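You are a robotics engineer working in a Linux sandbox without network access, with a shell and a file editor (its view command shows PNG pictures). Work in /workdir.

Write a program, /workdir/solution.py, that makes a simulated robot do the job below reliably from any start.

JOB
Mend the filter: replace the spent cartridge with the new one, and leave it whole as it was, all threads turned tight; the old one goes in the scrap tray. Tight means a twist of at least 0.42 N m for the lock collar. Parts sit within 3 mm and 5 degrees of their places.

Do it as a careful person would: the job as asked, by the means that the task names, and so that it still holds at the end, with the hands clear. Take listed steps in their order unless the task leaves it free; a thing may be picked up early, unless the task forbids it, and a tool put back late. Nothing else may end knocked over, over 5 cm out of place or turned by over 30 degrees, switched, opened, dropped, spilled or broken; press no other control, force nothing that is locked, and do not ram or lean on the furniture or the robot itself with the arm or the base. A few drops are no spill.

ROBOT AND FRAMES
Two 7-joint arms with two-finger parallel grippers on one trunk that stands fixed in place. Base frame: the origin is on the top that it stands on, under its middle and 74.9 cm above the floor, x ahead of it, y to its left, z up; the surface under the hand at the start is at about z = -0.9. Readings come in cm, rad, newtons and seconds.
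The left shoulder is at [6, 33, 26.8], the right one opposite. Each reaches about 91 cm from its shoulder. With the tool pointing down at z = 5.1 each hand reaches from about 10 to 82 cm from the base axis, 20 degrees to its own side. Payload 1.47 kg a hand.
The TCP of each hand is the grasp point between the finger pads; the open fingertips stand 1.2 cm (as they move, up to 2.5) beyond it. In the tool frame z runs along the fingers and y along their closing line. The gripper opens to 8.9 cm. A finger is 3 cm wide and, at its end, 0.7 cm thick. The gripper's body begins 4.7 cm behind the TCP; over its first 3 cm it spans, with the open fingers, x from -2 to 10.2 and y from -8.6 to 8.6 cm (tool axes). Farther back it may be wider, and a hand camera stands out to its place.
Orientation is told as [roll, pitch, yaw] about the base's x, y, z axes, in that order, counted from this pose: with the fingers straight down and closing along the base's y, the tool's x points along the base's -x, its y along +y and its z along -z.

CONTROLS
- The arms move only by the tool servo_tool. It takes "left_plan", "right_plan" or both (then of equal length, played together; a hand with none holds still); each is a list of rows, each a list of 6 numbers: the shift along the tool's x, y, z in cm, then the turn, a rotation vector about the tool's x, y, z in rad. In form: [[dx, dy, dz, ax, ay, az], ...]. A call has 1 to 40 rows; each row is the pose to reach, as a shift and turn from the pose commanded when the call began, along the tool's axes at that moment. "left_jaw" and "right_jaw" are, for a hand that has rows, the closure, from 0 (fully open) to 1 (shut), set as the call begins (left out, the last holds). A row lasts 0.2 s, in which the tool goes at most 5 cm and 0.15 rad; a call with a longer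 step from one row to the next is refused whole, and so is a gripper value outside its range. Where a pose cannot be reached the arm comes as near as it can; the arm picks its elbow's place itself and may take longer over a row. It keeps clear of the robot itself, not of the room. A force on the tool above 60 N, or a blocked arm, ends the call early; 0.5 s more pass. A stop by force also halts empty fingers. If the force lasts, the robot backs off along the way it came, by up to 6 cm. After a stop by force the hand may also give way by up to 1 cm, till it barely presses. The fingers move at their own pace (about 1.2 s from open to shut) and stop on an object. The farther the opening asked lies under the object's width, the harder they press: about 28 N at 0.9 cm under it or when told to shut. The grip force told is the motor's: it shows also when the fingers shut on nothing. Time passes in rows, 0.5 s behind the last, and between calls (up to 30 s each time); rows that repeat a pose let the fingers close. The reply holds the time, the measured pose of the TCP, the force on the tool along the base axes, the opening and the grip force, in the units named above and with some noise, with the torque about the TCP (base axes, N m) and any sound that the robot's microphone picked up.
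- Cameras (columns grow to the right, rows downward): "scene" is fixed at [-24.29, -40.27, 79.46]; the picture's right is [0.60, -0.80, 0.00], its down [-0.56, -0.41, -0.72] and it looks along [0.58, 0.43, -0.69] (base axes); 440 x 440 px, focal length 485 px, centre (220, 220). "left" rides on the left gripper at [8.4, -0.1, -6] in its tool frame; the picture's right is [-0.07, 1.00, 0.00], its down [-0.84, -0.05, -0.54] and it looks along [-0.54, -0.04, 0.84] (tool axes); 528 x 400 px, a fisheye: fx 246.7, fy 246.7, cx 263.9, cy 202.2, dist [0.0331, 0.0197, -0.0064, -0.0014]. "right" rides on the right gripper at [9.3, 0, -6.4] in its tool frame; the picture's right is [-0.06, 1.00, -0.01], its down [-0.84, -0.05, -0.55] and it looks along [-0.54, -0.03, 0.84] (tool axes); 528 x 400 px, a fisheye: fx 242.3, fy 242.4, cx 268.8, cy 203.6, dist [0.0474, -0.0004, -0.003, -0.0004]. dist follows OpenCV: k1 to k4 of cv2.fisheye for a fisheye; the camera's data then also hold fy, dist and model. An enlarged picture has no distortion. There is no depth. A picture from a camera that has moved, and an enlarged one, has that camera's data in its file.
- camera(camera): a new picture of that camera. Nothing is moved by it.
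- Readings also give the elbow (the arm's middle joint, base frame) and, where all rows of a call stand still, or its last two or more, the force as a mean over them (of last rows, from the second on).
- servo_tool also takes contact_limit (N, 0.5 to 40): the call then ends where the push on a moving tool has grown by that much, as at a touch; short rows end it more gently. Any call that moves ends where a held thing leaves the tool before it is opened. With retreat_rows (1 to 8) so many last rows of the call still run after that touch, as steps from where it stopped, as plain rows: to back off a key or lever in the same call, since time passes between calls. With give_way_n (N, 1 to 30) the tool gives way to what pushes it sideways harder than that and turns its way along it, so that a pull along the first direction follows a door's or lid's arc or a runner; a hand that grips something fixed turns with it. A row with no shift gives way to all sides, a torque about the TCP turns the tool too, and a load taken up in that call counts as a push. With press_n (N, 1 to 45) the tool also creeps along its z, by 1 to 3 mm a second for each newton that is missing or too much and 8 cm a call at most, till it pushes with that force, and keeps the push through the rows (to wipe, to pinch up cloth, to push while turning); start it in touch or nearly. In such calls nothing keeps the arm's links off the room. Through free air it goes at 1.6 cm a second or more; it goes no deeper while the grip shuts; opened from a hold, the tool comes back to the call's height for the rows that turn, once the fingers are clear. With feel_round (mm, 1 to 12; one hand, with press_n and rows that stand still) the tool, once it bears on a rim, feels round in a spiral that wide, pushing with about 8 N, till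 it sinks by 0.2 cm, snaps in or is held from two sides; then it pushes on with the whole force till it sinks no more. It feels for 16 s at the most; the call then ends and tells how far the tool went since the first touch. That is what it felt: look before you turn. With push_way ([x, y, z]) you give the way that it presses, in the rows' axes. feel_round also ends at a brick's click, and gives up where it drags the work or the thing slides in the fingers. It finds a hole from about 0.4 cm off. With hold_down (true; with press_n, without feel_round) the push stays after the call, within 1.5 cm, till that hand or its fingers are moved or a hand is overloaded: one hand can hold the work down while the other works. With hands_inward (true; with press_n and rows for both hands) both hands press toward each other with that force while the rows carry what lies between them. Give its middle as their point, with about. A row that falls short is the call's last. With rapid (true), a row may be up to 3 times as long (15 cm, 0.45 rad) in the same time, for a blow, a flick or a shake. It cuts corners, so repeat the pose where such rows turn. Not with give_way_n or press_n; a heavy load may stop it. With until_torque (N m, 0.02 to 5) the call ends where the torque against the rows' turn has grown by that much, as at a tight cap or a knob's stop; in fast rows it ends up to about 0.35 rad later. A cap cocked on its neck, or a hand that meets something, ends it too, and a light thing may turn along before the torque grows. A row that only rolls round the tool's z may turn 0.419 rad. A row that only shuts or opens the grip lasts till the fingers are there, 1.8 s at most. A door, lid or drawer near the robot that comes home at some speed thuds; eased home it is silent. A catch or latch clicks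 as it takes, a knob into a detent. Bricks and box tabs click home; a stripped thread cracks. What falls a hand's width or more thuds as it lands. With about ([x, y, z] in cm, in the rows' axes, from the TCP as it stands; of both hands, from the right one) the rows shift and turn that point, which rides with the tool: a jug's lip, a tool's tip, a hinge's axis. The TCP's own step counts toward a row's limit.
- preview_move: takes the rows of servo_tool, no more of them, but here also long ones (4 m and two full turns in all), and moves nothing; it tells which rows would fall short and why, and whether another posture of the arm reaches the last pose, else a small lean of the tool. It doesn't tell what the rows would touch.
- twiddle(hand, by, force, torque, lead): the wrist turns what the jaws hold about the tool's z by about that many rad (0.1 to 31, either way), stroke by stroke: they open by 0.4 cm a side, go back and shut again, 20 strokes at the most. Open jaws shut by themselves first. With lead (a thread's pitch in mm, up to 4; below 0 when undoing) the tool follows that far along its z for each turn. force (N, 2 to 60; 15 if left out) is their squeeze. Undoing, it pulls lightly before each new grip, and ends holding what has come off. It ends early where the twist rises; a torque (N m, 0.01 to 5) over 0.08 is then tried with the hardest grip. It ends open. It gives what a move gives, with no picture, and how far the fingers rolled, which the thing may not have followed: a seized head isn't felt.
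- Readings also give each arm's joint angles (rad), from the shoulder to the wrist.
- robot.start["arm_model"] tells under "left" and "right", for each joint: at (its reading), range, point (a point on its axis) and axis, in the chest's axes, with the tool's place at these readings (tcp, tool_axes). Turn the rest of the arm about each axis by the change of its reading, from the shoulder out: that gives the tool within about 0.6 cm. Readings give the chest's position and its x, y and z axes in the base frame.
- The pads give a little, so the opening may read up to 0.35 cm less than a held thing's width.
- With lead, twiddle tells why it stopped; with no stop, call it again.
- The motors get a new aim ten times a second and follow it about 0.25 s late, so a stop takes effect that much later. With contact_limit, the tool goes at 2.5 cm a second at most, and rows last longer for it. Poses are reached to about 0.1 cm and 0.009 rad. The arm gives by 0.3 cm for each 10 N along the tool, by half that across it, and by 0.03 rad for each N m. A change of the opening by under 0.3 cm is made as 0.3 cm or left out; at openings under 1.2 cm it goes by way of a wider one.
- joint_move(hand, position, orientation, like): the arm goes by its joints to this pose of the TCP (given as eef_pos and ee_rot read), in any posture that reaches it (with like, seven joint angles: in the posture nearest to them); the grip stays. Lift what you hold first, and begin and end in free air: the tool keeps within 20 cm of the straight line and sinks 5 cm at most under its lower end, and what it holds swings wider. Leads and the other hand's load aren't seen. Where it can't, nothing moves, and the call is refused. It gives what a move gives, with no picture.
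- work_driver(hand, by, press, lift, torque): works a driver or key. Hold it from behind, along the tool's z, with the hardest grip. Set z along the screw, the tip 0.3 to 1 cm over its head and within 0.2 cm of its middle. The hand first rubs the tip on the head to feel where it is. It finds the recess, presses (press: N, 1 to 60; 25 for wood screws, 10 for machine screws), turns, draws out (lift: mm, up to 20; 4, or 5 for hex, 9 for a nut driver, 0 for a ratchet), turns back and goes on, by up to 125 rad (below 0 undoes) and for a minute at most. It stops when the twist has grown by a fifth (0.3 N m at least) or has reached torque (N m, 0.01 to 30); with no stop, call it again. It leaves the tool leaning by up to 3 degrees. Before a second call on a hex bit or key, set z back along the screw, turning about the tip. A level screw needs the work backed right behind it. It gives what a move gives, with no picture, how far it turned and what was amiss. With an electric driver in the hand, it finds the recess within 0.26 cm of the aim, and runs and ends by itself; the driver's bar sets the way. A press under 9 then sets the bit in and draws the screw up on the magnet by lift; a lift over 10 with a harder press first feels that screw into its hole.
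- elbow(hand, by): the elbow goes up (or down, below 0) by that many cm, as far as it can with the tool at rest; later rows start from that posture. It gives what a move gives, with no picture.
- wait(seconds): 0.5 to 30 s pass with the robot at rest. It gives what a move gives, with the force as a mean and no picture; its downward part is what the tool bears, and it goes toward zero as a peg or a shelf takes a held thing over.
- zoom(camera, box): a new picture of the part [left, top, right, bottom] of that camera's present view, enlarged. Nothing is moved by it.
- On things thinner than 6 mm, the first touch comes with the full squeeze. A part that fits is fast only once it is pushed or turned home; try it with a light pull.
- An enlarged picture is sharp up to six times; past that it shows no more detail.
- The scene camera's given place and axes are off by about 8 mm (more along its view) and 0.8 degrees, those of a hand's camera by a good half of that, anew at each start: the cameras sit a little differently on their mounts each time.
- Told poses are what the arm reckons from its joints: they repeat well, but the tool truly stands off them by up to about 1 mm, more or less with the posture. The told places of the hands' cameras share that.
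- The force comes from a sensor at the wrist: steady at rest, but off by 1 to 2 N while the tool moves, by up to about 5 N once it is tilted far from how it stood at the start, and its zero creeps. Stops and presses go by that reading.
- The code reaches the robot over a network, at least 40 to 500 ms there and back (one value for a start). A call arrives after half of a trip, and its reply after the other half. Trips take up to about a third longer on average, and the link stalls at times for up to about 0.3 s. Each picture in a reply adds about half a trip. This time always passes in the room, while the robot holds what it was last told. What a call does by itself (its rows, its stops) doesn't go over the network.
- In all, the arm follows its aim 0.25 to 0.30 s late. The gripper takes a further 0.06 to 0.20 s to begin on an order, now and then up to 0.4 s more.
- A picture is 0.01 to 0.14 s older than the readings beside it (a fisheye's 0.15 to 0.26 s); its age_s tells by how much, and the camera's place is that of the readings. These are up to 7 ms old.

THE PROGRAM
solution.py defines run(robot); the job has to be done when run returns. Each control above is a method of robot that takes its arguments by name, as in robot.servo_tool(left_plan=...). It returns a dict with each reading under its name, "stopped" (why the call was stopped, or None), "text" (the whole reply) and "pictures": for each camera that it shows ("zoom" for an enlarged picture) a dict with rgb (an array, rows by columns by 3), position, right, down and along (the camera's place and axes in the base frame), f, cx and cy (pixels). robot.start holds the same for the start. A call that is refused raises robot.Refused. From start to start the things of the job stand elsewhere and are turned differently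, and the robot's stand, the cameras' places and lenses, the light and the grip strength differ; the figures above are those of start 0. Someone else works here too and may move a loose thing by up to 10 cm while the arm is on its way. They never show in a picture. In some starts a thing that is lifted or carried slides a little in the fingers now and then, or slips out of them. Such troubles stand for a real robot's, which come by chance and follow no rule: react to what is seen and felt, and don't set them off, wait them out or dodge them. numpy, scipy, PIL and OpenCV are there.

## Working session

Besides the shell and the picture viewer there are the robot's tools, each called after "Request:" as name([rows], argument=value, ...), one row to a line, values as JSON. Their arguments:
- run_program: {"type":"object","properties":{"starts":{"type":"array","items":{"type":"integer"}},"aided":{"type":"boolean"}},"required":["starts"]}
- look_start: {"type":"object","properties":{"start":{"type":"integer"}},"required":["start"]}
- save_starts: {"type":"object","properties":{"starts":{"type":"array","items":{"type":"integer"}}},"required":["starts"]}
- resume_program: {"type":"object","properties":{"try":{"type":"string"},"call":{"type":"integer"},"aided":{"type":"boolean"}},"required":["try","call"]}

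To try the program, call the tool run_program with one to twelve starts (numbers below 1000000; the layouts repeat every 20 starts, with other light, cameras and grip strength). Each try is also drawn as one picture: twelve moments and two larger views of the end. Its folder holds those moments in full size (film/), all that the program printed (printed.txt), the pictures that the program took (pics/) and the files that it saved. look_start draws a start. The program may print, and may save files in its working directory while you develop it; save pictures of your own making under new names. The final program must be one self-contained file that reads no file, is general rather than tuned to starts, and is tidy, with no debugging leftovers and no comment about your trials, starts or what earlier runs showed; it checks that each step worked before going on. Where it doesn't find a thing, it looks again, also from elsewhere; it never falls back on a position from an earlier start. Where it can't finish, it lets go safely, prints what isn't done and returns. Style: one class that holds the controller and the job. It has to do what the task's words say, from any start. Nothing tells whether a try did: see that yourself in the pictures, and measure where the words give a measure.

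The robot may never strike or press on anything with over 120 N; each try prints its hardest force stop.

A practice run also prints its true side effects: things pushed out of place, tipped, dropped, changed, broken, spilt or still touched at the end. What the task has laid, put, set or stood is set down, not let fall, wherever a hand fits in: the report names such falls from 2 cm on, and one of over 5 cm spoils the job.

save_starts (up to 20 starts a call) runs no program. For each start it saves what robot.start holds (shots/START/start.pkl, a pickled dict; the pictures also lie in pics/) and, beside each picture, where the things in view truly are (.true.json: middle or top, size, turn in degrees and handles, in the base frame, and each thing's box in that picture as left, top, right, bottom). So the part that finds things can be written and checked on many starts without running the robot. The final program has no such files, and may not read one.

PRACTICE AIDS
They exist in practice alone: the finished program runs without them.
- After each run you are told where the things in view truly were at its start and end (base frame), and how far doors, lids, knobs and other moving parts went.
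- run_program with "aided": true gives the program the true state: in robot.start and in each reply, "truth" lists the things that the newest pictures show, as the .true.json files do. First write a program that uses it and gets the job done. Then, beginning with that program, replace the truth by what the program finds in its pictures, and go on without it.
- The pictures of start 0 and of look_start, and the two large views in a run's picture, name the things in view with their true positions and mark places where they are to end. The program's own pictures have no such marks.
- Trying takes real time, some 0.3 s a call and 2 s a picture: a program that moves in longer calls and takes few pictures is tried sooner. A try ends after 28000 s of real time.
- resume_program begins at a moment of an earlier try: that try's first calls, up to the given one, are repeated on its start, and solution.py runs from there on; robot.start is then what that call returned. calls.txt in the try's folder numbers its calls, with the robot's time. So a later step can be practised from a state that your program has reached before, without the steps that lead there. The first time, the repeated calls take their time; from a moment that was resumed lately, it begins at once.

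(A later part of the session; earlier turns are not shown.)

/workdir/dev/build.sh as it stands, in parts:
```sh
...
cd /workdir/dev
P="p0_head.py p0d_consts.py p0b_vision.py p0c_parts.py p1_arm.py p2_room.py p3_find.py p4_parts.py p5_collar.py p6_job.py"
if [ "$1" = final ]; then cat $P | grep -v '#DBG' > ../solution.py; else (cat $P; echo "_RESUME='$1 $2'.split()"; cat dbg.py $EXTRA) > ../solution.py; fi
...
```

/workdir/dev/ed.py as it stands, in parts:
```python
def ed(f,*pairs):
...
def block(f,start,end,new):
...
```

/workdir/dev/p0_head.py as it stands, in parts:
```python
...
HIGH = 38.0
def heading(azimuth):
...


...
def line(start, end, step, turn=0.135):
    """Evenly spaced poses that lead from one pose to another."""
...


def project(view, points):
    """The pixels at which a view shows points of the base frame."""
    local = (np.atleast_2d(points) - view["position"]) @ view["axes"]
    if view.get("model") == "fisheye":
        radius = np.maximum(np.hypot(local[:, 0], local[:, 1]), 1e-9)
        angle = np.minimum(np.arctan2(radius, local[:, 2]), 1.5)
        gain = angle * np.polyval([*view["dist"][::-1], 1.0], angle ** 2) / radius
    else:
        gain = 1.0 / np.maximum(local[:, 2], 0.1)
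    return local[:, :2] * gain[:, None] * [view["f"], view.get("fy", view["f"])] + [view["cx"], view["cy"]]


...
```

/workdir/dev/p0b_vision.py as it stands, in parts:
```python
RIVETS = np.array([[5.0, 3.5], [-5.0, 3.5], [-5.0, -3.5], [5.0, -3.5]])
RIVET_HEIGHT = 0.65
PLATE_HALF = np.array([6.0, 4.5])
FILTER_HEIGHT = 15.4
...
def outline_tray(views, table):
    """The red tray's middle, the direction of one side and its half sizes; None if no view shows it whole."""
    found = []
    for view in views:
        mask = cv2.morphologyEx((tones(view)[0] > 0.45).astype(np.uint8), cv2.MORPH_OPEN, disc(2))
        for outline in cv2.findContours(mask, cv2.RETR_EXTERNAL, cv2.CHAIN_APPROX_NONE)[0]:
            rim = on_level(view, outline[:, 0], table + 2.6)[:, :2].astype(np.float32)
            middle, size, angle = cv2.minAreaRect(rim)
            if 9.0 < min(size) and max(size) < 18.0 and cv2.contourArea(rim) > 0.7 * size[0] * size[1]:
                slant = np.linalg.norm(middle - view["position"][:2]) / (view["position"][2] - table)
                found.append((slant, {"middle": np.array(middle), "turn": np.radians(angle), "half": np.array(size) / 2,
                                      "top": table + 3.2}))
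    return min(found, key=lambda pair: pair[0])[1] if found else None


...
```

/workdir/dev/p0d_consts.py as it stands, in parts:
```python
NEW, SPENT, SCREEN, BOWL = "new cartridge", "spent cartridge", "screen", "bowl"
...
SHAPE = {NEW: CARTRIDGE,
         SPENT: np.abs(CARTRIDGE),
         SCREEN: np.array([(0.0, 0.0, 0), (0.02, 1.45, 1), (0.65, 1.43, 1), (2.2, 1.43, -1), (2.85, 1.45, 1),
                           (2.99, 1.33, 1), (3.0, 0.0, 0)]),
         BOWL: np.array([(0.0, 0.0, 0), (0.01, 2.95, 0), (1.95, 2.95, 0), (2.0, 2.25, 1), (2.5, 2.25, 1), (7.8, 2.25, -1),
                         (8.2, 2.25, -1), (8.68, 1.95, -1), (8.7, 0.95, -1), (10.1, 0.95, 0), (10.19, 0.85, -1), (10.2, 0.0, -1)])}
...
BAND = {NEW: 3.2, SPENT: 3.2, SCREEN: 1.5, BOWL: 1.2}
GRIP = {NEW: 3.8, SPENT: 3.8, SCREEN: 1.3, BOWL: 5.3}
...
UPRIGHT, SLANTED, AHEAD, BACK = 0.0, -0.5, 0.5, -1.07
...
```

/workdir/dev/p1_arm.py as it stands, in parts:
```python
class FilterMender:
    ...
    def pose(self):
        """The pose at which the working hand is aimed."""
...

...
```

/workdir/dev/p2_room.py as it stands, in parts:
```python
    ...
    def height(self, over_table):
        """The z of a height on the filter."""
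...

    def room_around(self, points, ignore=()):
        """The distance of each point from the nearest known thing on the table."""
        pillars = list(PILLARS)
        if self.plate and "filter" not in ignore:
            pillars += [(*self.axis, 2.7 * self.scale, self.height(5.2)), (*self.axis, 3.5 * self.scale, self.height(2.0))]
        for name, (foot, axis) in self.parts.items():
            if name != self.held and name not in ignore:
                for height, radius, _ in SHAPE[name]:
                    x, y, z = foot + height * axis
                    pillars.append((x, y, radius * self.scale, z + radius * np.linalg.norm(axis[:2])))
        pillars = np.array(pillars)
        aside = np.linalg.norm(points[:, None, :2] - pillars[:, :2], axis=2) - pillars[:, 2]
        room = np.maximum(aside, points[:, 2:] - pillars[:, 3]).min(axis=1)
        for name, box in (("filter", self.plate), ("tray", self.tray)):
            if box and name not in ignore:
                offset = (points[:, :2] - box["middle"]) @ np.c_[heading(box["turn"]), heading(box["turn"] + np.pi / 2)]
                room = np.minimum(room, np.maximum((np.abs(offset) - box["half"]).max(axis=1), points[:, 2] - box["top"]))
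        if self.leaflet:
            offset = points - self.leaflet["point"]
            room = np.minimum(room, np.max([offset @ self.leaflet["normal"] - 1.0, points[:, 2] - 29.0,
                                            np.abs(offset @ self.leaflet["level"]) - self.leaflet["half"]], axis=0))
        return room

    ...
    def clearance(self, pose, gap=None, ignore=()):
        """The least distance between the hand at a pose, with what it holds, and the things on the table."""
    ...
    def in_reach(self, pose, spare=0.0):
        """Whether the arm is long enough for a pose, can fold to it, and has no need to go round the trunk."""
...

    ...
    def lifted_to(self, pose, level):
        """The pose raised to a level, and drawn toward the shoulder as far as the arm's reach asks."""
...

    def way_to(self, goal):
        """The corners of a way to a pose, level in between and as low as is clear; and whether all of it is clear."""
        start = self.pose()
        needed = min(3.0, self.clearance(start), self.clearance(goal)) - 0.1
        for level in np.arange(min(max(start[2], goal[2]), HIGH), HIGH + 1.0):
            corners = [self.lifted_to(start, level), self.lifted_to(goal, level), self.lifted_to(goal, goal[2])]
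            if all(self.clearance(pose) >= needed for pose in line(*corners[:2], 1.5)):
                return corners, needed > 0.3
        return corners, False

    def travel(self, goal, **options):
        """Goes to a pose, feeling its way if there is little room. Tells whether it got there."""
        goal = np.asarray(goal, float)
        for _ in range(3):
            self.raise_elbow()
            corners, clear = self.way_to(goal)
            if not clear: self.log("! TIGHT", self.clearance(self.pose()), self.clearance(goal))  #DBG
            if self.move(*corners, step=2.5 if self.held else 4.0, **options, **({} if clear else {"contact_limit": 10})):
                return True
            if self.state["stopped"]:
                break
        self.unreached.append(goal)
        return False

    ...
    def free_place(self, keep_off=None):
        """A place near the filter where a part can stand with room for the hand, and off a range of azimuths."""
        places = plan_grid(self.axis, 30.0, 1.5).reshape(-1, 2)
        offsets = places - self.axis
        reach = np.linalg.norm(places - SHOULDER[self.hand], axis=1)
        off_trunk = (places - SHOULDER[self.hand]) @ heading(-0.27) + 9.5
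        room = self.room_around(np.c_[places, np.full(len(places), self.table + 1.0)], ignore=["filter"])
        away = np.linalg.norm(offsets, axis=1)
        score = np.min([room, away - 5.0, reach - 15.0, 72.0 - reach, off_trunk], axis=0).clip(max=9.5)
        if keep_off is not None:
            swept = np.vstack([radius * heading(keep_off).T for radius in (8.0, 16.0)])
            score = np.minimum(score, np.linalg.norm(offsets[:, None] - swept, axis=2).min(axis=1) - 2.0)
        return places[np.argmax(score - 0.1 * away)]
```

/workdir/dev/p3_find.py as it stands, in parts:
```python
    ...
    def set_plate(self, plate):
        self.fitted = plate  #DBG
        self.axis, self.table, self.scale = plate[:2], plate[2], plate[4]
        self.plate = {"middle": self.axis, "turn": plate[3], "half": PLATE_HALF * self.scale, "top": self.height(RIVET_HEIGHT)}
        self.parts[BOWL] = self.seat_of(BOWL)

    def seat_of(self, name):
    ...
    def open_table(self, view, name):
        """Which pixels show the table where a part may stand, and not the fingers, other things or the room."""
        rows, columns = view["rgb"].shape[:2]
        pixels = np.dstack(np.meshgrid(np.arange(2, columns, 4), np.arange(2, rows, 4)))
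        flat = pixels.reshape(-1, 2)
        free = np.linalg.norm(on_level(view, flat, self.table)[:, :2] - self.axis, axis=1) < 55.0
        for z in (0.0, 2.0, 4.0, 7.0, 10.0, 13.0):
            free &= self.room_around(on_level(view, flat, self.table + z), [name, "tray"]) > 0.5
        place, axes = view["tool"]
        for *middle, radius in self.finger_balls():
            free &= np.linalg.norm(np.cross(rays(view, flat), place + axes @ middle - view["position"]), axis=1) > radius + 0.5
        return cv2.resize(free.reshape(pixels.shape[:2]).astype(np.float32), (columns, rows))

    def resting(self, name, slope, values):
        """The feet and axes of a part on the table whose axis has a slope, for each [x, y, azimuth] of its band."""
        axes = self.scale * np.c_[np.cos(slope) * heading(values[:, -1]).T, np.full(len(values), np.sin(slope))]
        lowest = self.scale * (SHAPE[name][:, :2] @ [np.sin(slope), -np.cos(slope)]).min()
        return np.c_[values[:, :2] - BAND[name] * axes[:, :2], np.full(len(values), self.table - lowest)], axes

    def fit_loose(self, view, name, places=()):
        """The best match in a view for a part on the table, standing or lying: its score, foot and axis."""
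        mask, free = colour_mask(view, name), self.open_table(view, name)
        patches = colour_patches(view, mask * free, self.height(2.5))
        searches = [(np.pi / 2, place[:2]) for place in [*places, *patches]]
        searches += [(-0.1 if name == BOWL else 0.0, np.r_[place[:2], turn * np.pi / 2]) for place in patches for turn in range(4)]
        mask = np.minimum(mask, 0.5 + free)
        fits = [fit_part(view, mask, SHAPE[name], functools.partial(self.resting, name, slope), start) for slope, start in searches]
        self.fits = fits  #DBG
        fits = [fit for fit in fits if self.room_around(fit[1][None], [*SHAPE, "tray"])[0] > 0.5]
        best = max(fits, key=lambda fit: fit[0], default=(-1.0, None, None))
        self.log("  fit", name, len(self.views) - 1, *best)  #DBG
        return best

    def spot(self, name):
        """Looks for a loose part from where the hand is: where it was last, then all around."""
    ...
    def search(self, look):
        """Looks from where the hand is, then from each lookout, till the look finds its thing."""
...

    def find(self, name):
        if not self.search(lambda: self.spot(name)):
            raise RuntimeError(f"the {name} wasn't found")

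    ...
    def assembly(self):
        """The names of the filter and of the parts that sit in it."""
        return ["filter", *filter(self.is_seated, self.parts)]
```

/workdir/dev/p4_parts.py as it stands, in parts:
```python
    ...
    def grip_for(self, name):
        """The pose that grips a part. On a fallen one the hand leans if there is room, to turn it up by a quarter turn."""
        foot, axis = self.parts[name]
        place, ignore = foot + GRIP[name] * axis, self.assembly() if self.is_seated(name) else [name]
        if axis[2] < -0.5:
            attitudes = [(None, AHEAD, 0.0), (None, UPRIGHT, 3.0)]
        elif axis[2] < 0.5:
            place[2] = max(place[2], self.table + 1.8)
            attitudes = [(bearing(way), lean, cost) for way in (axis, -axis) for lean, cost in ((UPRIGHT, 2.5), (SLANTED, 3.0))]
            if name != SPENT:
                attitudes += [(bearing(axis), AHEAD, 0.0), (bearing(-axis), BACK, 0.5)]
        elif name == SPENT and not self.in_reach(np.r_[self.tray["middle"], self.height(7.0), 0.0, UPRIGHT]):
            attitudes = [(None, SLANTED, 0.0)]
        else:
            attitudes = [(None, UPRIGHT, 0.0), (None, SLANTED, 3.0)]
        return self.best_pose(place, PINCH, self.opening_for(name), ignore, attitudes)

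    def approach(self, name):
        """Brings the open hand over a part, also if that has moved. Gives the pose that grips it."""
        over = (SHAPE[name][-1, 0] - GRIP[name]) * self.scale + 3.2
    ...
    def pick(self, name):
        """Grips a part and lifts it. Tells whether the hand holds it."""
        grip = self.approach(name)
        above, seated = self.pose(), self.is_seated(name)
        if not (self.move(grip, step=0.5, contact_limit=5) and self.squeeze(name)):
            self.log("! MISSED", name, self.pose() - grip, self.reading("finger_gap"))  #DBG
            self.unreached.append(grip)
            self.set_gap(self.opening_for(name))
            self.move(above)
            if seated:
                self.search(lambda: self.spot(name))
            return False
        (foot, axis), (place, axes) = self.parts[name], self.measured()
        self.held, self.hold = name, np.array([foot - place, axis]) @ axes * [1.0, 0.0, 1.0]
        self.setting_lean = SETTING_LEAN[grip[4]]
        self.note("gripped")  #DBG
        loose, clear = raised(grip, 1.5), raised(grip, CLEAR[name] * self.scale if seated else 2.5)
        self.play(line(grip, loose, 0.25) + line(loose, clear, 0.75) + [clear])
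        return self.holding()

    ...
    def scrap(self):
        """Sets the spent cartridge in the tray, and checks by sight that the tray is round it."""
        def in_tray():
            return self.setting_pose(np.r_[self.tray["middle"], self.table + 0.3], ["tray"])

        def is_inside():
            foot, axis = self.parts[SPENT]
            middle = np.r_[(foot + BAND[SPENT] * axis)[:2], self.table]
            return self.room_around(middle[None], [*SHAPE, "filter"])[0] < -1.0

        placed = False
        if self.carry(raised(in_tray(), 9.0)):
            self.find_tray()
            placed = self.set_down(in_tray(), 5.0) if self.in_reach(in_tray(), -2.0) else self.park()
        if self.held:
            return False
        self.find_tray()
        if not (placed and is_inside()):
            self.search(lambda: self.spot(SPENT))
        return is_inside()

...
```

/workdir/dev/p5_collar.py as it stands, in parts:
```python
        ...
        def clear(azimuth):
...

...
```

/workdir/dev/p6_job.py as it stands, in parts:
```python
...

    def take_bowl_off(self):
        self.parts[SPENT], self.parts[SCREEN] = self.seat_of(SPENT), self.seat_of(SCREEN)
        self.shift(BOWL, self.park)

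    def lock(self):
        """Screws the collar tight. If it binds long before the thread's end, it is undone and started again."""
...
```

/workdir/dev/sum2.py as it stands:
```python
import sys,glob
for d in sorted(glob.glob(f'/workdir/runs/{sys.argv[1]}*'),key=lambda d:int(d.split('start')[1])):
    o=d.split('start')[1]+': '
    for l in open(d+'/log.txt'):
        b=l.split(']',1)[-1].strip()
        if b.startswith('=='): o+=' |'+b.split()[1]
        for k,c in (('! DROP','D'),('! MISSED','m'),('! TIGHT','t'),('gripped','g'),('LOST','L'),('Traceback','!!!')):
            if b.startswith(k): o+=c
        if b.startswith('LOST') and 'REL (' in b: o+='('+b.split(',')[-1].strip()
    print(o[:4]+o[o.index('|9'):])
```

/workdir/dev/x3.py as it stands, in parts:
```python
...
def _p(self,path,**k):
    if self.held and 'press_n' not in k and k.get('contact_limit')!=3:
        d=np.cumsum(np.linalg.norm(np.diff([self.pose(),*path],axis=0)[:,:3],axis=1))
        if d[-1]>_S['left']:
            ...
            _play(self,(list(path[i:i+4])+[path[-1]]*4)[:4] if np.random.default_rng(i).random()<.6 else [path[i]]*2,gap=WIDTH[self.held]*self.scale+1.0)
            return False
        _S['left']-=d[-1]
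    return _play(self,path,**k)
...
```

```bash
cd /workdir && python3 - <<'E'
exec(open('dev/ed.py').read())
ed('p0_head.py','''def project(view, points):''','''def beyond(box, points):
    """How far points lie outside of an upright box, seen from above."""
    offsets = (points[..., :2] - box["middle"]) @ np.c_[heading(box["turn"]), heading(box["turn"] + np.pi / 2)]
    return (np.abs(offsets) - box["half"]).max(axis=-1)


def project(view, points):''')
ed('p0b_vision.py','"top": table + 3.2}','"floor": table + 0.35, "top": table + 3.2}')
ed('p2_room.py','''        for name, box in (("filter", self.plate), ("tray", self.tray)):
            if box and name not in ignore:
                offset = (points[:, :2] - box["middle"]) @ np.c_[heading(box["turn"]), heading(box["turn"] + np.pi / 2)]
                room = np.minimum(room, np.maximum((np.abs(offset) - box["half"]).max(axis=1), points[:, 2] - box["top"]))
''','''        for name, box in (("plate", self.plate), ("tray", self.tray)):
            if box and name not in ignore:
                room = np.minimum(room, np.maximum(beyond(box, points), points[:, 2] - box["top"]))
''','"filter" not in ignore','"housing" not in ignore','ignore=["filter"]','["housing", "plate"]')
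block('p2_room.py','    def way_to(','    def travel(','''    def way_to(self, goal):
        """The corners of a way to a pose, level in between and as low as is clear; and whether all of it is clear."""
        start, way, most = self.pose(), None, -np.inf
        needed = min(3.0, self.clearance(start), self.clearance(goal)) - 0.1
        for level in np.arange(min(max(start[2], goal[2]), HIGH), HIGH + 1.0):
            corners = [self.lifted_to(start, level), self.lifted_to(goal, level), self.lifted_to(goal, goal[2])]
            room = min(self.clearance(pose) for pose in line(*corners[:2], 1.5))
            if room >= needed:
                return corners, needed > 0.3
            if room > most + 0.2:
                way, most = corners, room
        return way, False

''')
ed('p3_find.py','''        self.plate = {"middle": self.axis, "turn": plate[3], "half": PLATE_HALF * self.scale, "top": self.height(RIVET_HEIGHT)}
''','''        self.plate = {"middle": self.axis, "turn": plate[3], "half": PLATE_HALF * self.scale,
                      "floor": self.height(PLATE_HEIGHT), "top": self.height(RIVET_HEIGHT)}
''','''        """Which pixels show the table where a part may stand, and not the fingers, other things or the room."""
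''','''        """Which pixels show where a part may be, and not the fingers, the room or things of a like colour."""
        ignore = [name, "tray"] + ["plate"] * (name in (SCREEN, SPENT))
''','self.table + z), [name, "tray"]) > 0.5','self.table + z), ignore) > 0.5',
'''        return np.c_[values[:, :2] - BAND[name] * axes[:, :2], np.full(len(values), self.table - lowest)], axes
''','''        ground = np.full(len(values), self.table)
        for box in filter(None, (self.plate, self.tray)):
            ground[beyond(box, values) < 0.0] = box["floor"]
        return np.c_[values[:, :2] - BAND[name] * axes[:, :2], ground - lowest], axes
''','[*SHAPE, "tray"])[0] > 0.5','[*SHAPE, "tray", "plate"])[0] > 0.5',
'''    def find(self, name):
        if not self.search(lambda: self.spot(name)):
''','''    def seek(self, name):
        return self.search(lambda: self.spot(name))

    def find(self, name):
        if not self.seek(name):
''','''        """The names of the filter and of the parts that sit in it."""
        return ["filter", *''','''        """The names of the filter's fixed parts and of those that sit in it."""
        return ["housing", "plate", *''')
ed('p0b_vision.py','RIVET_HEIGHT = 0.65\n','RIVET_HEIGHT, PLATE_HEIGHT = 0.65, 0.6\n')
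ed('p4_parts.py','''                self.search(lambda: self.spot(name))
''','''                self.seek(name)
''','self.search(lambda: self.spot(SPENT))','self.seek(SPENT)','''            middle = np.r_[(foot + BAND[SPENT] * axis)[:2], self.table]
            return self.room_around(middle[None], [*SHAPE, "filter"])[0] < -1.0
''','''            return beyond(self.tray, foot + GRIP[SPENT] * axis) < -1.5
''','self.table + 0.3], ["tray"])','self.tray["floor"]], ["tray"])',
'''        elif name == SPENT and not self.in_reach(np.r_[self.tray["middle"], self.height(7.0), 0.0, UPRIGHT]):
            attitudes = [(None, SLANTED, 0.0)]
        else:
            attitudes = [(None, UPRIGHT, 0.0), (None, SLANTED, 3.0)]
''','''        else:
            attitudes = [(None, UPRIGHT, 0.0), (None, SLANTED, 3.0)]
        if name == SPENT and not self.in_reach(np.r_[self.tray["middle"], self.height(6.0), 0.0, UPRIGHT]):
            attitudes = [attitude for attitude in attitudes if attitude[1] == SLANTED]
''')
ed('p6_job.py','''    def take_bowl_off(self):
''','''    def take_bowl_off(self):
        """Looks again at what may have been moved, then stands the bowl on a free place."""
        self.search(self.spot_tray)
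        self.seek(NEW)
''')
ed('x3.py',"            return False\n","            self.state['stopped']='slipped'\n            return False\n")
E
grep -n '"filter"' dev/p*.py; grep "MISSED" runs/032_start9[28]/log.txt | cut -c1-150; sed -n '/== 9 /,/== 8 /p' runs/032_start98/log.txt | grep -v "carr\|left\|elbow" | cut -c1-150 | sed -n '6,34p'; EXTRA=x3.py dev/build.sh
```

```text
runs/032_start92/log.txt:[253 439] ! MISSED new cartridge [-0.   -0.01 -0.02 -0.   -0.  ] 2.76
runs/032_start92/log.txt:[301 512] ! MISSED screen [ 0.01  0.    0.    0.   -0.  ] 2.0
runs/032_start98/log.txt:[53 86] ! MISSED new cartridge [-0.    0.03  2.53  0.    0.  ] 6.23
runs/032_start98/log.txt:[418 708] ! MISSED new cartridge [ 0.02 -0.    0.01  0.    0.  ] 2.59
[40 61] ! DROP new cartridge [14.96 -5.17 11.93 -0.48 -0.  ]
[41 63]       T new cartridge [9.3, -8.5, 1.2] tilt 90 [-1.1, 3.6]
[45 66]    LOST [ 22.01 -15.2    8.9 ] F [ 0.  -0.3  0.5] gap 2.63 0.1 REL (array([-14.34,   0.35,   6.52]), 90)
[48 70]   fit new cartridge 16 0.4 [13.11 -6.45  1.24] [-0.86 -0.48  0.  ]
[48 70] ! TIGHT 5.65 -0.07
[50 79]   fit new cartridge 17 0.38 [12.78 -6.4   1.24] [-0.85 -0.5   0.  ]
[51 81] ! TIGHT -0.05 0.25
[53 86]   short [10.3  -7.86  2.83  3.67 -0.5 ] [10.3  -7.83  5.35  3.68 -0.5 ] stopped in row 14 (right hand): TOUCH
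[53 86] ! MISSED new cartridge [-0.    0.03  2.53  0.    0.  ] 6.23
[55 88] ! TIGHT 0.28 -0.33
[57 91]   fit new cartridge 18 0.39 [12.79 -6.41  1.24] [-0.85 -0.5   0.  ]
[57 91] ! TIGHT -0.34 -0.33
[61 98]    gripped [ 9.56 -8.31  3.11] F [-0.4  0.2  0.3] gap 3.64 25.2 REL (array([-0.28, -0.04,  0.04]), 90)
[62 101]       T new cartridge [9.3, -8.5, 3.6] tilt 90 [1.3, 6.0]
[64 102] ! TIGHT -2.27 4.86
[65 110]       T new cartridge [21.6, -15.2, 7.2] tilt 90 [4.8, 9.6]
[68 118]       T new cartridge [21.7, -15.1, 1.2] tilt 90 [-1.2, 3.6]
[68 118]   short [ 21.97 -15.19   1.68   2.94   0.  ] [ 21.99 -15.17   3.09   2.94   0.  ] stopped in row 33 (right hand): TOUCH
[69 118]    lowered [ 21.99 -15.17   3.09] F [ 0.4 -0.4  0.3] gap 3.64 24.9 REL (array([-0.29,  0.01,  0.02]), 90)
[71 121]       T new cartridge [21.7, -15.3, 1.2] tilt 90 [-1.0, 3.5]
[73 123] == 8 unscrew the lock collar call 72
1224 ../solution.py
```

Request:
run_program(starts=[94,96,100,101,102,103,104,105,106,107], aided=true)

```text
start 94: the program ran to its end; ended at 483 s after 256 calls; force stops 0; side effects: none; picture: runs/033_start94/film.png
truly, at the start (base frame, cm): new cartridge middle [26.4, -28.7, 3.6], turned 150.0 degrees; filter bowl middle [32.9, -8.3, 9.4], turned -93.0 degrees; lock collar middle [32.9, -8.3, 4.3], turned -93.0 degrees; scrap top [23.6, 6.7, -0.3], turned -120.0 degrees; scrap tray middle [23.6, 6.7, 0.7], turned -120.0 degrees; leaflet middle [68.6, -18.9, 13.3], turned -92.0 degrees
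truly, at the end (base frame, cm): new cartridge middle [32.9, -8.3, 7.5], turned 162.0 degrees; filter bowl middle [33.0, -8.3, 9.4], turned -90.0 degrees; lock collar middle [32.9, -8.3, 5.2], turned 7.0 degrees; spent cartridge middle [23.9, 6.5, 4.0], turned -94.0 degrees; scrap top [23.6, 6.7, -0.3], turned -120.0 degrees; scrap tray middle [23.6, 6.7, 0.7], turned -120.0 degrees; leaflet middle [68.6, -18.9, 13.3], turned -92.0 degrees
Stopped: enough. Not done: screw the lock collar tight.

start 96: the program ran to its end; ended at 562 s after 335 calls; force stops 0; side effects: none; picture: runs/033_start96/film.png
truly, at the start (base frame, cm): new cartridge middle [39.9, 3.0, 4.5], turned 24.0 degrees; filter bowl middle [32.2, 1.5, 10.8], turned -100.0 degrees; lock collar middle [32.2, 1.5, 5.3], turned -100.0 degrees; scrap top [37.0, 23.8, 0.2], turned -73.0 degrees; leaflet middle [58.2, -15.0, 12.5], turned -107.0 degrees; scrap tray middle [37.0, 23.8, 1.3], turned -73.0 degrees
truly, at the end (base frame, cm): new cartridge middle [32.2, 1.5, 8.8], turned 23.0 degrees; filter bowl middle [32.1, 1.5, 10.8], turned -96.0 degrees; lock collar middle [32.2, 1.5, 6.3], turned 16.0 degrees; spent cartridge middle [37.0, 23.8, 4.9], turned -101.0 degrees; scrap top [37.1, 23.9, 0.2], turned -73.0 degrees; scrap tray middle [37.1, 23.9, 1.3], turned -73.0 degrees; leaflet middle [58.2, -15.0, 12.5], turned -107.0 degrees
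Stopped: enough. Not done: screw the lock collar tight.

start 100: the program ran to its end; ended at 660 s after 417 calls; force stops 0; side effects: sf screen is still touched; picture: runs/033_start100/film.png
truly, at the start (base frame, cm): new cartridge middle [22.2, -19.1, 3.7], turned -70.0 degrees; filter bowl middle [20.7, -5.0, 9.7], turned -104.0 degrees; lock collar middle [20.7, -5.0, 4.4], turned -104.0 degrees; scrap top [37.8, 16.5, -0.5], turned -76.0 degrees; leaflet middle [46.2, -24.3, 12.6], turned -115.0 degrees; scrap tray middle [37.8, 16.5, 0.6], turned -76.0 degrees
truly, at the end (base frame, cm): new cartridge middle [20.7, -5.0, 7.8], turned -118.0 degrees; sediment screen middle [25.3, -18.5, 8.3], turned 93.0 degrees; filter bowl middle [20.7, 10.1, 4.4], turned -104.0 degrees; lock collar middle [20.7, 10.1, 0.1], turned 50.0 degrees; spent cartridge middle [38.6, 17.1, 1.4], turned -50.0 degrees; scrap top [38.3, 16.9, -0.5], turned -74.0 degrees; leaflet middle [46.2, -24.3, 12.6], turned -115.0 degrees; scrap tray middle [38.3, 16.9, 0.6], turned -74.0 degrees
Stopped: the screen couldn't be put in its place. Not done: put the screen back; put the bowl back; screw the lock collar tight.

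start 101: the program ran to its end; ended at 676 s after 402 calls; force stops 0; side effects: sf screen is still touched; sf bowl is still touched; picture: runs/033_start101/film.png
truly, at the start (base frame, cm): new cartridge middle [25.8, -5.4, 3.7], turned 171.0 degrees; filter bowl middle [24.1, 2.9, 9.2], turned -84.0 degrees; lock collar middle [24.1, 2.9, 4.3], turned -84.0 degrees; scrap top [25.6, 22.2, 0.0], turned -104.0 degrees; leaflet middle [50.4, 3.7, 12.6], turned -97.0 degrees; scrap tray middle [25.6, 22.2, 1.1], turned -104.0 degrees
truly, at the end (base frame, cm): new cartridge middle [24.1, 2.9, 7.4], turned 124.0 degrees; sediment screen middle [13.4, -9.1, 7.5], turned -153.0 degrees; filter bowl middle [22.9, -7.9, 4.3], turned -111.0 degrees; lock collar middle [23.0, -7.9, 0.5], turned 114.0 degrees; spent cartridge middle [25.9, 22.2, 4.1], turned -85.0 degrees; scrap top [25.6, 22.2, 0.0], turned -104.0 degrees; scrap tray middle [25.6, 22.2, 1.1], turned -104.0 degrees; leaflet middle [50.4, 3.7, 12.6], turned -97.0 degrees
Stopped: the screen couldn't be put in its place. Not done: put the screen back; put the bowl back; screw the lock collar tight.

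start 102: the program ran to its end; ended at 615 s after 312 calls; force stops 0; side effects: none; picture: runs/033_start102/film.png
truly, at the start (base frame, cm): new cartridge middle [26.8, -25.0, 3.3], turned 132.0 degrees; filter bowl middle [22.9, -4.0, 8.7], turned -85.0 degrees; lock collar middle [22.9, -4.0, 3.9], turned -85.0 degrees; scrap top [12.7, 6.8, -0.4], turned -87.0 degrees; leaflet middle [53.4, -10.4, 12.3], turned -103.0 degrees; scrap tray middle [12.7, 6.8, 0.7], turned -87.0 degrees
truly, at the end (base frame, cm): new cartridge middle [22.9, -4.1, 7.0], turned -102.0 degrees; filter bowl middle [22.9, -4.1, 8.7], turned -113.0 degrees; lock collar middle [22.9, -4.0, 4.9], turned 67.0 degrees; spent cartridge middle [12.9, 6.7, 3.7], turned 4.0 degrees; scrap top [12.8, 6.8, -0.4], turned -87.0 degrees; scrap tray middle [12.8, 6.8, 0.7], turned -87.0 degrees; leaflet middle [53.4, -10.4, 12.3], turned -103.0 degrees
Stopped: enough. Not done: screw the lock collar tight.

start 103: the program ran to its end; ended at 557 s after 269 calls; force stops 0; side effects: none; picture: runs/033_start103/film.png
truly, at the start (base frame, cm): new cartridge middle [34.9, -2.4, 4.1], turned 44.0 degrees; filter bowl middle [35.4, -11.5, 10.2], turned -80.0 degrees; lock collar middle [35.4, -11.5, 4.8], turned -80.0 degrees; scrap top [26.8, 11.4, -0.1], turned -106.0 degrees; scrap tray middle [26.8, 11.4, 1.0], turned -106.0 degrees; leaflet middle [66.2, -5.9, 12.9], turned -63.0 degrees
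truly, at the end (base frame, cm): new cartridge middle [35.3, -11.4, 8.3], turned 80.0 degrees; filter bowl middle [35.2, -11.5, 10.3], turned -99.0 degrees; lock collar middle [35.4, -11.5, 5.7], turned -167.0 degrees; spent cartridge middle [27.0, 11.6, 4.5], turned -77.0 degrees; scrap top [26.8, 11.4, -0.1], turned -106.0 degrees; leaflet middle [66.2, -5.9, 12.9], turned -63.0 degrees; scrap tray middle [26.8, 11.4, 1.0], turned -106.0 degrees
Stopped: enough. Not done: screw the lock collar tight.

start 104: the program ran to its end; ended at 786 s after 384 calls; force stops 0; side effects: none; picture: runs/033_start104/film.png
truly, at the start (base frame, cm): new cartridge middle [30.1, -12.3, 4.1], turned 24.0 degrees; filter bowl middle [28.6, -1.1, 10.2], turned -98.0 degrees; lock collar middle [28.6, -1.1, 4.8], turned -98.0 degrees; scrap top [27.3, 19.9, 0.0], turned -55.0 degrees; scrap tray middle [27.3, 19.9, 1.0], turned -55.0 degrees; leaflet middle [49.2, -15.4, 13.2], turned -110.0 degrees
truly, at the end (base frame, cm): new cartridge middle [28.6, -1.1, 8.2], turned 135.0 degrees; sediment screen middle [24.6, 52.3, 1.1], turned -112.0 degrees; filter bowl middle [18.1, -11.5, 4.8], turned -101.0 degrees; lock collar middle [18.1, -11.5, 0.6], turned 141.0 degrees; spent cartridge middle [27.3, 20.0, 4.5], turned -102.0 degrees; scrap top [27.3, 19.9, 0.0], turned -55.0 degrees; scrap tray middle [27.3, 19.9, 1.0], turned -55.0 degrees
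Stopped: the hand doesn't get over the screen. Not done: put the screen back; put the bowl back; screw the lock collar tight.

start 105: the program ran to its end; ended at 628 s after 359 calls; force stops 0; side effects: none; picture: runs/033_start105/film.png
truly, at the start (base frame, cm): new cartridge middle [43.8, -22.7, 4.2], turned 73.0 degrees; filter bowl middle [28.1, 0.6, 10.1], turned -76.0 degrees; lock collar middle [28.1, 0.6, 4.9], turned -76.0 degrees; scrap top [31.9, 15.5, 0.1], turned -79.0 degrees; scrap tray middle [31.9, 15.5, 1.2], turned -79.0 degrees; leaflet middle [58.3, 6.5, 14.1], turned -63.0 degrees
truly, at the end (base frame, cm): new cartridge middle [28.0, 0.6, 8.2], turned 64.0 degrees; filter bowl middle [28.1, 0.6, 10.1], turned -76.0 degrees; lock collar middle [28.1, 0.6, 5.8], turned 38.0 degrees; spent cartridge middle [32.0, 15.5, 4.5], turned -89.0 degrees; scrap top [31.9, 15.5, 0.1], turned -79.0 degrees; scrap tray middle [31.9, 15.5, 1.2], turned -79.0 degrees; leaflet middle [58.3, 6.5, 14.1], turned -63.0 degrees
Stopped: enough. Not done: screw the lock collar tight.

start 106: the program ran to its end; ended at 599 s after 315 calls; force stops 0; side effects: pressed on partition with the arm or base; picture: runs/033_start106/film.png
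truly, at the start (base frame, cm): new cartridge middle [19.1, -5.2, 3.2], turned -146.0 degrees; filter bowl middle [29.4, 10.0, 8.8], turned -87.0 degrees; lock collar middle [29.4, 10.0, 3.9], turned -87.0 degrees; scrap top [29.0, 32.7, -0.6], turned -85.0 degrees; leaflet middle [59.6, 11.6, 12.0], turned -76.0 degrees; scrap tray middle [29.0, 32.7, 0.6], turned -85.0 degrees
truly, at the end (base frame, cm): new cartridge middle [29.4, 10.0, 7.0], turned 159.0 degrees; filter bowl middle [29.4, 10.0, 8.8], turned -87.0 degrees; lock collar middle [29.4, 10.0, 4.8], turned 96.0 degrees; spent cartridge middle [29.1, 32.8, 3.6], turned -86.0 degrees; scrap top [29.0, 32.7, -0.6], turned -85.0 degrees; leaflet middle [59.6, 11.6, 12.0], turned -76.0 degrees; scrap tray middle [29.0, 32.7, 0.6], turned -85.0 degrees
Stopped: enough. Not done: screw the lock collar tight.

start 107: the program ran to its end; ended at 627 s after 369 calls; force stops 0; side effects: none; picture: runs/033_start107/film.png
truly, at the start (base frame, cm): new cartridge middle [28.4, -0.7, 3.4], turned 67.0 degrees; filter bowl middle [20.7, 5.5, 9.0], turned -92.0 degrees; lock collar middle [20.7, 5.5, 4.1], turned -92.0 degrees; scrap top [26.1, 22.4, -0.3], turned -52.0 degrees; leaflet middle [49.2, -5.8, 11.5], turned -88.0 degrees; scrap tray middle [26.1, 22.4, 0.8], turned -52.0 degrees
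truly, at the end (base frame, cm): new cartridge middle [20.7, 5.5, 7.2], turned -93.0 degrees; filter bowl middle [20.7, 5.5, 9.0], turned -90.0 degrees; lock collar middle [20.7, 5.5, 5.0], turned 17.0 degrees; spent cartridge middle [26.3, 22.1, 3.8], turned -86.0 degrees; scrap top [26.1, 22.4, -0.3], turned -52.0 degrees; scrap tray middle [26.1, 22.4, 0.8], turned -52.0 degrees; leaflet middle [49.2, -5.8, 11.5], turned -88.0 degrees
Stopped: enough. Not done: screw the lock collar tight.
```

```bash
cd /workdir && python3 dev/sum2.py 033
```

```text
94: |9 |8 |7g |6g |5g |4gDL(1)g |3g |2g |1
96: |9 |8 |7g |6gDL(0)g |5g |4g |3gDL(90)gtg |2g |1
100:|9 |8 |7g |6g |5gDL(90)gt |4gDL(90)gg |3gDL(90)gg
101:|9gDL(0)g |8 |7g |6g |5g |4gDL(90)gtgg |3gDL(90)gttgttttttttt
102:|9 |8 |7g |6g |5g |4gDL(90)gg |3g |2gDL(0)g |1
103:|9 |8 |7g |6g |5g |4gDL(0)g |3g |2gDL(0)g |1
104:|9 |8 |7g |6g |5g |4gDL(90)ggg |3gDL(90)ttttttttttttttttttt
105:|9 |8 |7g |6gDLgt |5tg |4gDL(0)g |3gg |2g |1
106:|9 |8 |7g |6g |5g |4gDL(90)ggg |3g |2g |1
107:|9gDL(0)g |8 |7gDL(0)g |6g |5gDL(0) |4gDL(90)gg |3gDL(0)g |2g |1
```

```bash
cd /workdir && for s in 100 101; do sed -n '/== 3 /,$p' runs/033_start$s/log.txt | sed -n '/LOST/,$p' | grep -v "carry\|left" | cut -c1-200 | head -24; echo ---; done; sed -n '/== 4 /,/== 3 /p' runs/033_start106/log.txt | sed -n '/LOST/,$p' | grep -v "carry\|left\| T " | cut -c1-170 | head -30
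```

```text
[305 529]    LOST [32.66 -1.78 15.65] F [ 0.5 -0.6 -0.2] gap 2.01 0.1 REL (array([ 0.54,  1.92, 13.45]), 90)
[308 533]   fit screen 70 0.27 [32.79 -1.28  0.51] [0.41 0.95 0.  ]
[308 533]   bore 0.1 [0.41 0.95 0.  ]
[310 537]   fit screen 71 0.41 [34.08  1.44  0.51] [-0.43 -0.95  0.  ]
[310 537]   bore 1.2 [-0.43 -0.95  0.  ]
[312 540]   fit screen 72 0.42 [34.05  1.48  0.51] [-0.4  -0.96  0.  ]
[312 540]   bore 1.2 [-0.4  -0.96  0.  ]
[316 546]    gripped [33.52  0.21  2.56] F [ 0.3 -0.6 -0.2] gap 2.94 24.4 REL (array([ 0.03, -0.07, -0.09]), 90)
[317 549]       T sediment screen [33.5, 0.1, 3.1] tilt 90 [1.5, 4.7]
[320 557]       T sediment screen [25.3, -18.2, 4.5] tilt 90 [2.9, 6.1]
[321 557]    carried [ 25.22 -18.35   6.43] F [ 0.6 -0.3 -0.3] gap 2.94 24.2 REL (array([ 0.  , -0.04, -0.12]), 90)
[323 562]       T sediment screen [25.3, -18.1, 0.6] tilt 90 [-1.0, 2.2]
[323 562]   short [ 25.23 -18.36  -0.95  -1.89   0.  ] [ 25.27 -18.29   2.56  -1.89  -0.  ] stopped in row 19 (right hand): TOUCH
[324 562]    lowered [ 25.27 -18.29   2.56] F [ 0.7 -0.4  0.3] gap 2.94 24.1 REL (array([-0.04, -0.06, -0.09]), 90)
[326 564]       T sediment screen [25.5, -18.2, 0.6] tilt 90 [-1.2, 2.4]
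[330 572]   fit screen 78 0.44 [ 25.99 -16.77   0.51] [-0.33 -0.98  0.  ]
[330 572]   bore -0.04 [ 0.33  0.98 -0.  ]
[331 575]   elbow -10.17 [  2.39 -43.3   54.51] [ 1.02 -0.53 -0.45  2.99 -0.36  0.67 -0.33] [0.05 0.04 0.04] None
[335 581]    gripped [ 25.7  -17.66   2.42] F [ 1.  -0.5 -0.3] gap 2.91 24.8 REL (array([-0.01, -0.01, -0.1 ]), 90)
[336 584]       T sediment screen [25.5, -18.2, 3.1] tilt 90 [1.3, 4.9]
[339 591]       T sediment screen [25.2, -18.4, 9.4] tilt 0 [7.8, 10.9]
[339 591]   short [ 24.9  -20.25   5.18   1.4   -1.07] [ 24.83 -20.24  10.02   1.4   -1.07] None
[340 593]   elbow -18.09 [-21.1  -43.91  21.4 ] [ 0.24 -1.65 -2.2   3.16 -1.2   1.25 -1.27] [0.03 0.   0.03] None
[341 594]       T sediment screen [25.3, -18.5, 9.0] tilt 0 [7.4, 10.5]
---
[335 569]    LOST [ 26.75 -20.18  16.67] F [ 0.  -0.2  0.1] gap 1.68 0.0 REL (array([ 2.28, -6.16, 14.17]), 90)
[338 573]   fit screen 75 0.28 [ 32.2 -14.9   0.9] [-0.06 -0.93  0.  ]
[338 573]   bore 1.03 [ 0.06  0.93 -0.  ]
[340 577]   fit screen 76 0.37 [ 32.05 -17.64   0.9 ] [0.06 0.93 0.  ]
[340 577]   bore 1.16 [0.06 0.93 0.  ]
[344 583]    gripped [ 32.15 -16.42   3.15] F [-0.1 -0.1  0.1] gap 2.64 24.8 REL (array([ 0.16,  0.05, -0.  ]), 90)
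[345 586]       T sediment screen [32.1, -16.4, 3.4] tilt 90 [1.8, 5.0]
[347 586] ! TIGHT 1.22 -1.29
[348 600]       T sediment screen [13.6, -9.1, 4.7] tilt 90 [3.1, 6.3]
[348 600]       T filter bowl [22.1, -8.6, 4.3] tilt 0 [-0.4, 9.1]
[348 600] ! MOVED filter bowl [25.7, -12.1, 4.3] [22.1, -8.6, 4.3] 0 hand [ 32.1  -16.45   5.68]
[348 600]       T lock collar [22.1, -8.7, 0.5] tilt 0 [-0.4, 1.4]
[349 600]    carried [13.55 -9.    6.97] F [-0.1  0.   0.2] gap 2.64 25.3 REL (array([ 0.07, -0.03,  0.02]), 90)
[351 605]       T sediment screen [13.6, -9.0, 0.9] tilt 90 [-0.7, 2.5]
[351 605]   short [13.52 -8.99 -0.34  2.31  0.  ] [13.54 -8.93  3.17  2.31  0.  ] stopped in row 18 (right hand): TOUCH
[352 605]    lowered [13.54 -8.93  3.17] F [-0.1 -0.3  0.4] gap 2.64 25.5 REL (array([ 0.08, -0.  ,  0.02]), 90)
[356 609] ! TIGHT 0.26 2.94
[358 615]   fit screen 82 0.41 [14.36 -9.95  0.9 ] [-0.63  0.68  0.  ]
[358 615]   bore -0.0 [ 0.63 -0.68 -0.  ]
[360 621]       T filter bowl [22.5, -8.6, 4.3] tilt 0 [-0.4, 9.1]
[360 621]       T lock collar [22.4, -8.5, 0.5] tilt 0 [-0.4, 1.4]
[362 622]    gripped [13.86 -9.48  2.92] F [ 0.  -0.2  0.2] gap 2.64 24.7 REL (array([ 0.16,  0.  , -0.09]), 90)
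[363 625]       T sediment screen [13.5, -9.1, 3.3] tilt 90 [1.7, 5.0]
[365 626] ! TIGHT 2.26 -0.74
---
[183 353]    LOST [22.96  0.51 12.53] F [ 0.7 -0.3  0.4] gap 2.52 0.1 REL (array([ 0.56, -6.35, 10.51]), 90)
[186 357]   fit new cartridge 38 0.42 [21.02 -0.59  0.81] [-0.83 -0.46  0.  ]
[188 361]   fit new cartridge 39 0.4 [20.96 -0.68  0.81] [-0.83 -0.46  0.  ]
[189 363]   elbow 7.12 [  0.6  -33.79  56.09] [ 0.68 -0.31  0.55  2.71  0.24  0.72  0.51] [0.02 0.   0.  ] None
[193 370]    gripped [17.78 -2.41  2.64] F [ 0.4 -0.5  1.8] gap 3.49 24.3 REL (array([ 0.12, -0.01,  0.01]), 90)
[198 379]    carried [22.03 -3.49  8.52] F [ 0.5 -0.2 -0.7] gap 3.49 24.7 REL (array([0.2 , 0.02, 0.09]), 90)
[200 387]   short [21.96 -3.46  1.14  2.42  0.  ] [22.02 -3.36  2.65  2.42 -0.  ] stopped in row 32 (right hand): TOUCH
[201 387]    lowered [22.02 -3.36  2.65] F [ 0.9 -0.2  0.5] gap 3.49 24.8 REL (array([ 0.18, -0.  ,  0.02]), 90)
[207 398]   fit new cartridge 45 0.41 [19.18 -1.13  0.81] [ 0.72 -0.62  0.  ]
[211 407]    gripped [22.54 -4.07  2.46] F [ 0.6 -0.4  0.5] gap 3.43 24.6 REL (array([-0.13, -0.05,  0.19]), 90)
[215 421]   short [22.12 -5.09 14.43  1.68 -1.07] [22.4  -3.49 31.06  1.18 -0.75] stopped in row 31 (right hand): the arm was blocked (forearm on something outside); the 
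[216 421]    carried [22.4  -3.49 31.06] F [-0.1  0.5 -0.4] gap 3.43 24.8 REL (array([-0.08,  0.02,  0.14]), 18)
[219 424]   elbow -17.14 [ -3.41 -54.79  44.69] [ 1.14 -1.1  -0.12  2.92 -0.02  0.58 -0.13] [ 0.01 -0.03 -0.03] None
[220 427]   short [22.82 -4.85  7.52  2.13 -1.07] [22.78 -2.85 31.15  1.51 -0.86] stopped in row 6 (right hand): the arm was blocked (forearm on something outside); the c
[221 427]    carried [22.78 -2.85 31.15] F [-0.1  0.2 -0.6] gap 3.43 25.5 REL (array([-0.16,  0.03,  0.14]), 12)
[224 430]   elbow -17.83 [ -4.2  -53.12  46.21] [ 1.06 -1.03 -0.18  2.89  0.53  0.6  -0.93] [ 0.01 -0.01 -0.01] None
[226 435]    carried [23.35 -4.37  7.49] F [ 0.1 -1.4 -0.8] gap 3.43 24.8 REL (array([-0.13,  0.03,  0.18]), 0)
[228 440]   short [23.35 -4.33  0.17  2.58 -1.07] [23.37 -4.3   3.66  2.58 -1.07] stopped in row 19 (right hand): TOUCH
[229 440]    lowered [23.37 -4.3   3.66] F [ 0.6 -1.4  0.7] gap 3.43 24.8 REL (array([-0.11, -0.03,  0.14]), 0)
[234 447]   elbow -17.25 [ 16.5  -31.9   54.59] [ 2.91 -0.21 -2.43  2.42  0.79  1.31 -2.58] [0.02 0.01 0.01] None
[236 450]   fit new cartridge 55 0.3 [22.01 -3.37 -0.94] [-0.    0.    0.95]
[237 452]   elbow 21.75 [-10.31 -26.89  51.  ] [ 3.06  0.68 -2.    2.62  0.75  0.99 -2.08] [-0.08 -0.02  0.02] None
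[241 459]    gripped [21.98 -3.43  4.46] F [ 0.7 -0.3  0.6] gap 3.43 25.0 REL (array([ 0.08, -0.02,  0.03]), 0)
[245 464]   elbow 17.3 [ -2.88 -26.69  54.51] [ 3.    0.39 -1.86  2.68  0.62  0.68 -1.96] [-0.01 -0.01  0.05] None
[247 468]    carried [29.47 10.1  12.45] F [ 0.7  0.  -0.9] gap 3.43 24.9 REL (array([ 0.05, -0.04,  0.02]), 0)
[249 472]   short [29.46 10.05  4.9   2.57  0.  ] [29.48 10.01  9.07  2.57 -0.  ] stopped in row 14 (right hand): TOUCH
[250 472]    lowered [29.48 10.01  9.07] F [ 1.7 -0.3 -0.5] gap 3.43 24.9 REL (array([0.11, 0.03, 0.04]), 0)
[252 478]   pressed 6 [ 0.05 -0.06  0.39  0.   -0.  ] [ 0.4 -1.4  5. ]
[253 483]   pressed 25 [ 0.07 -0.06  0.01  0.   -0.  ] [ 1.7  1.8 23.2]
[254 487]   pressed 2 [-0.05 -0.17  0.05  0.    0.01] [0.5 0.1 0.8]
```

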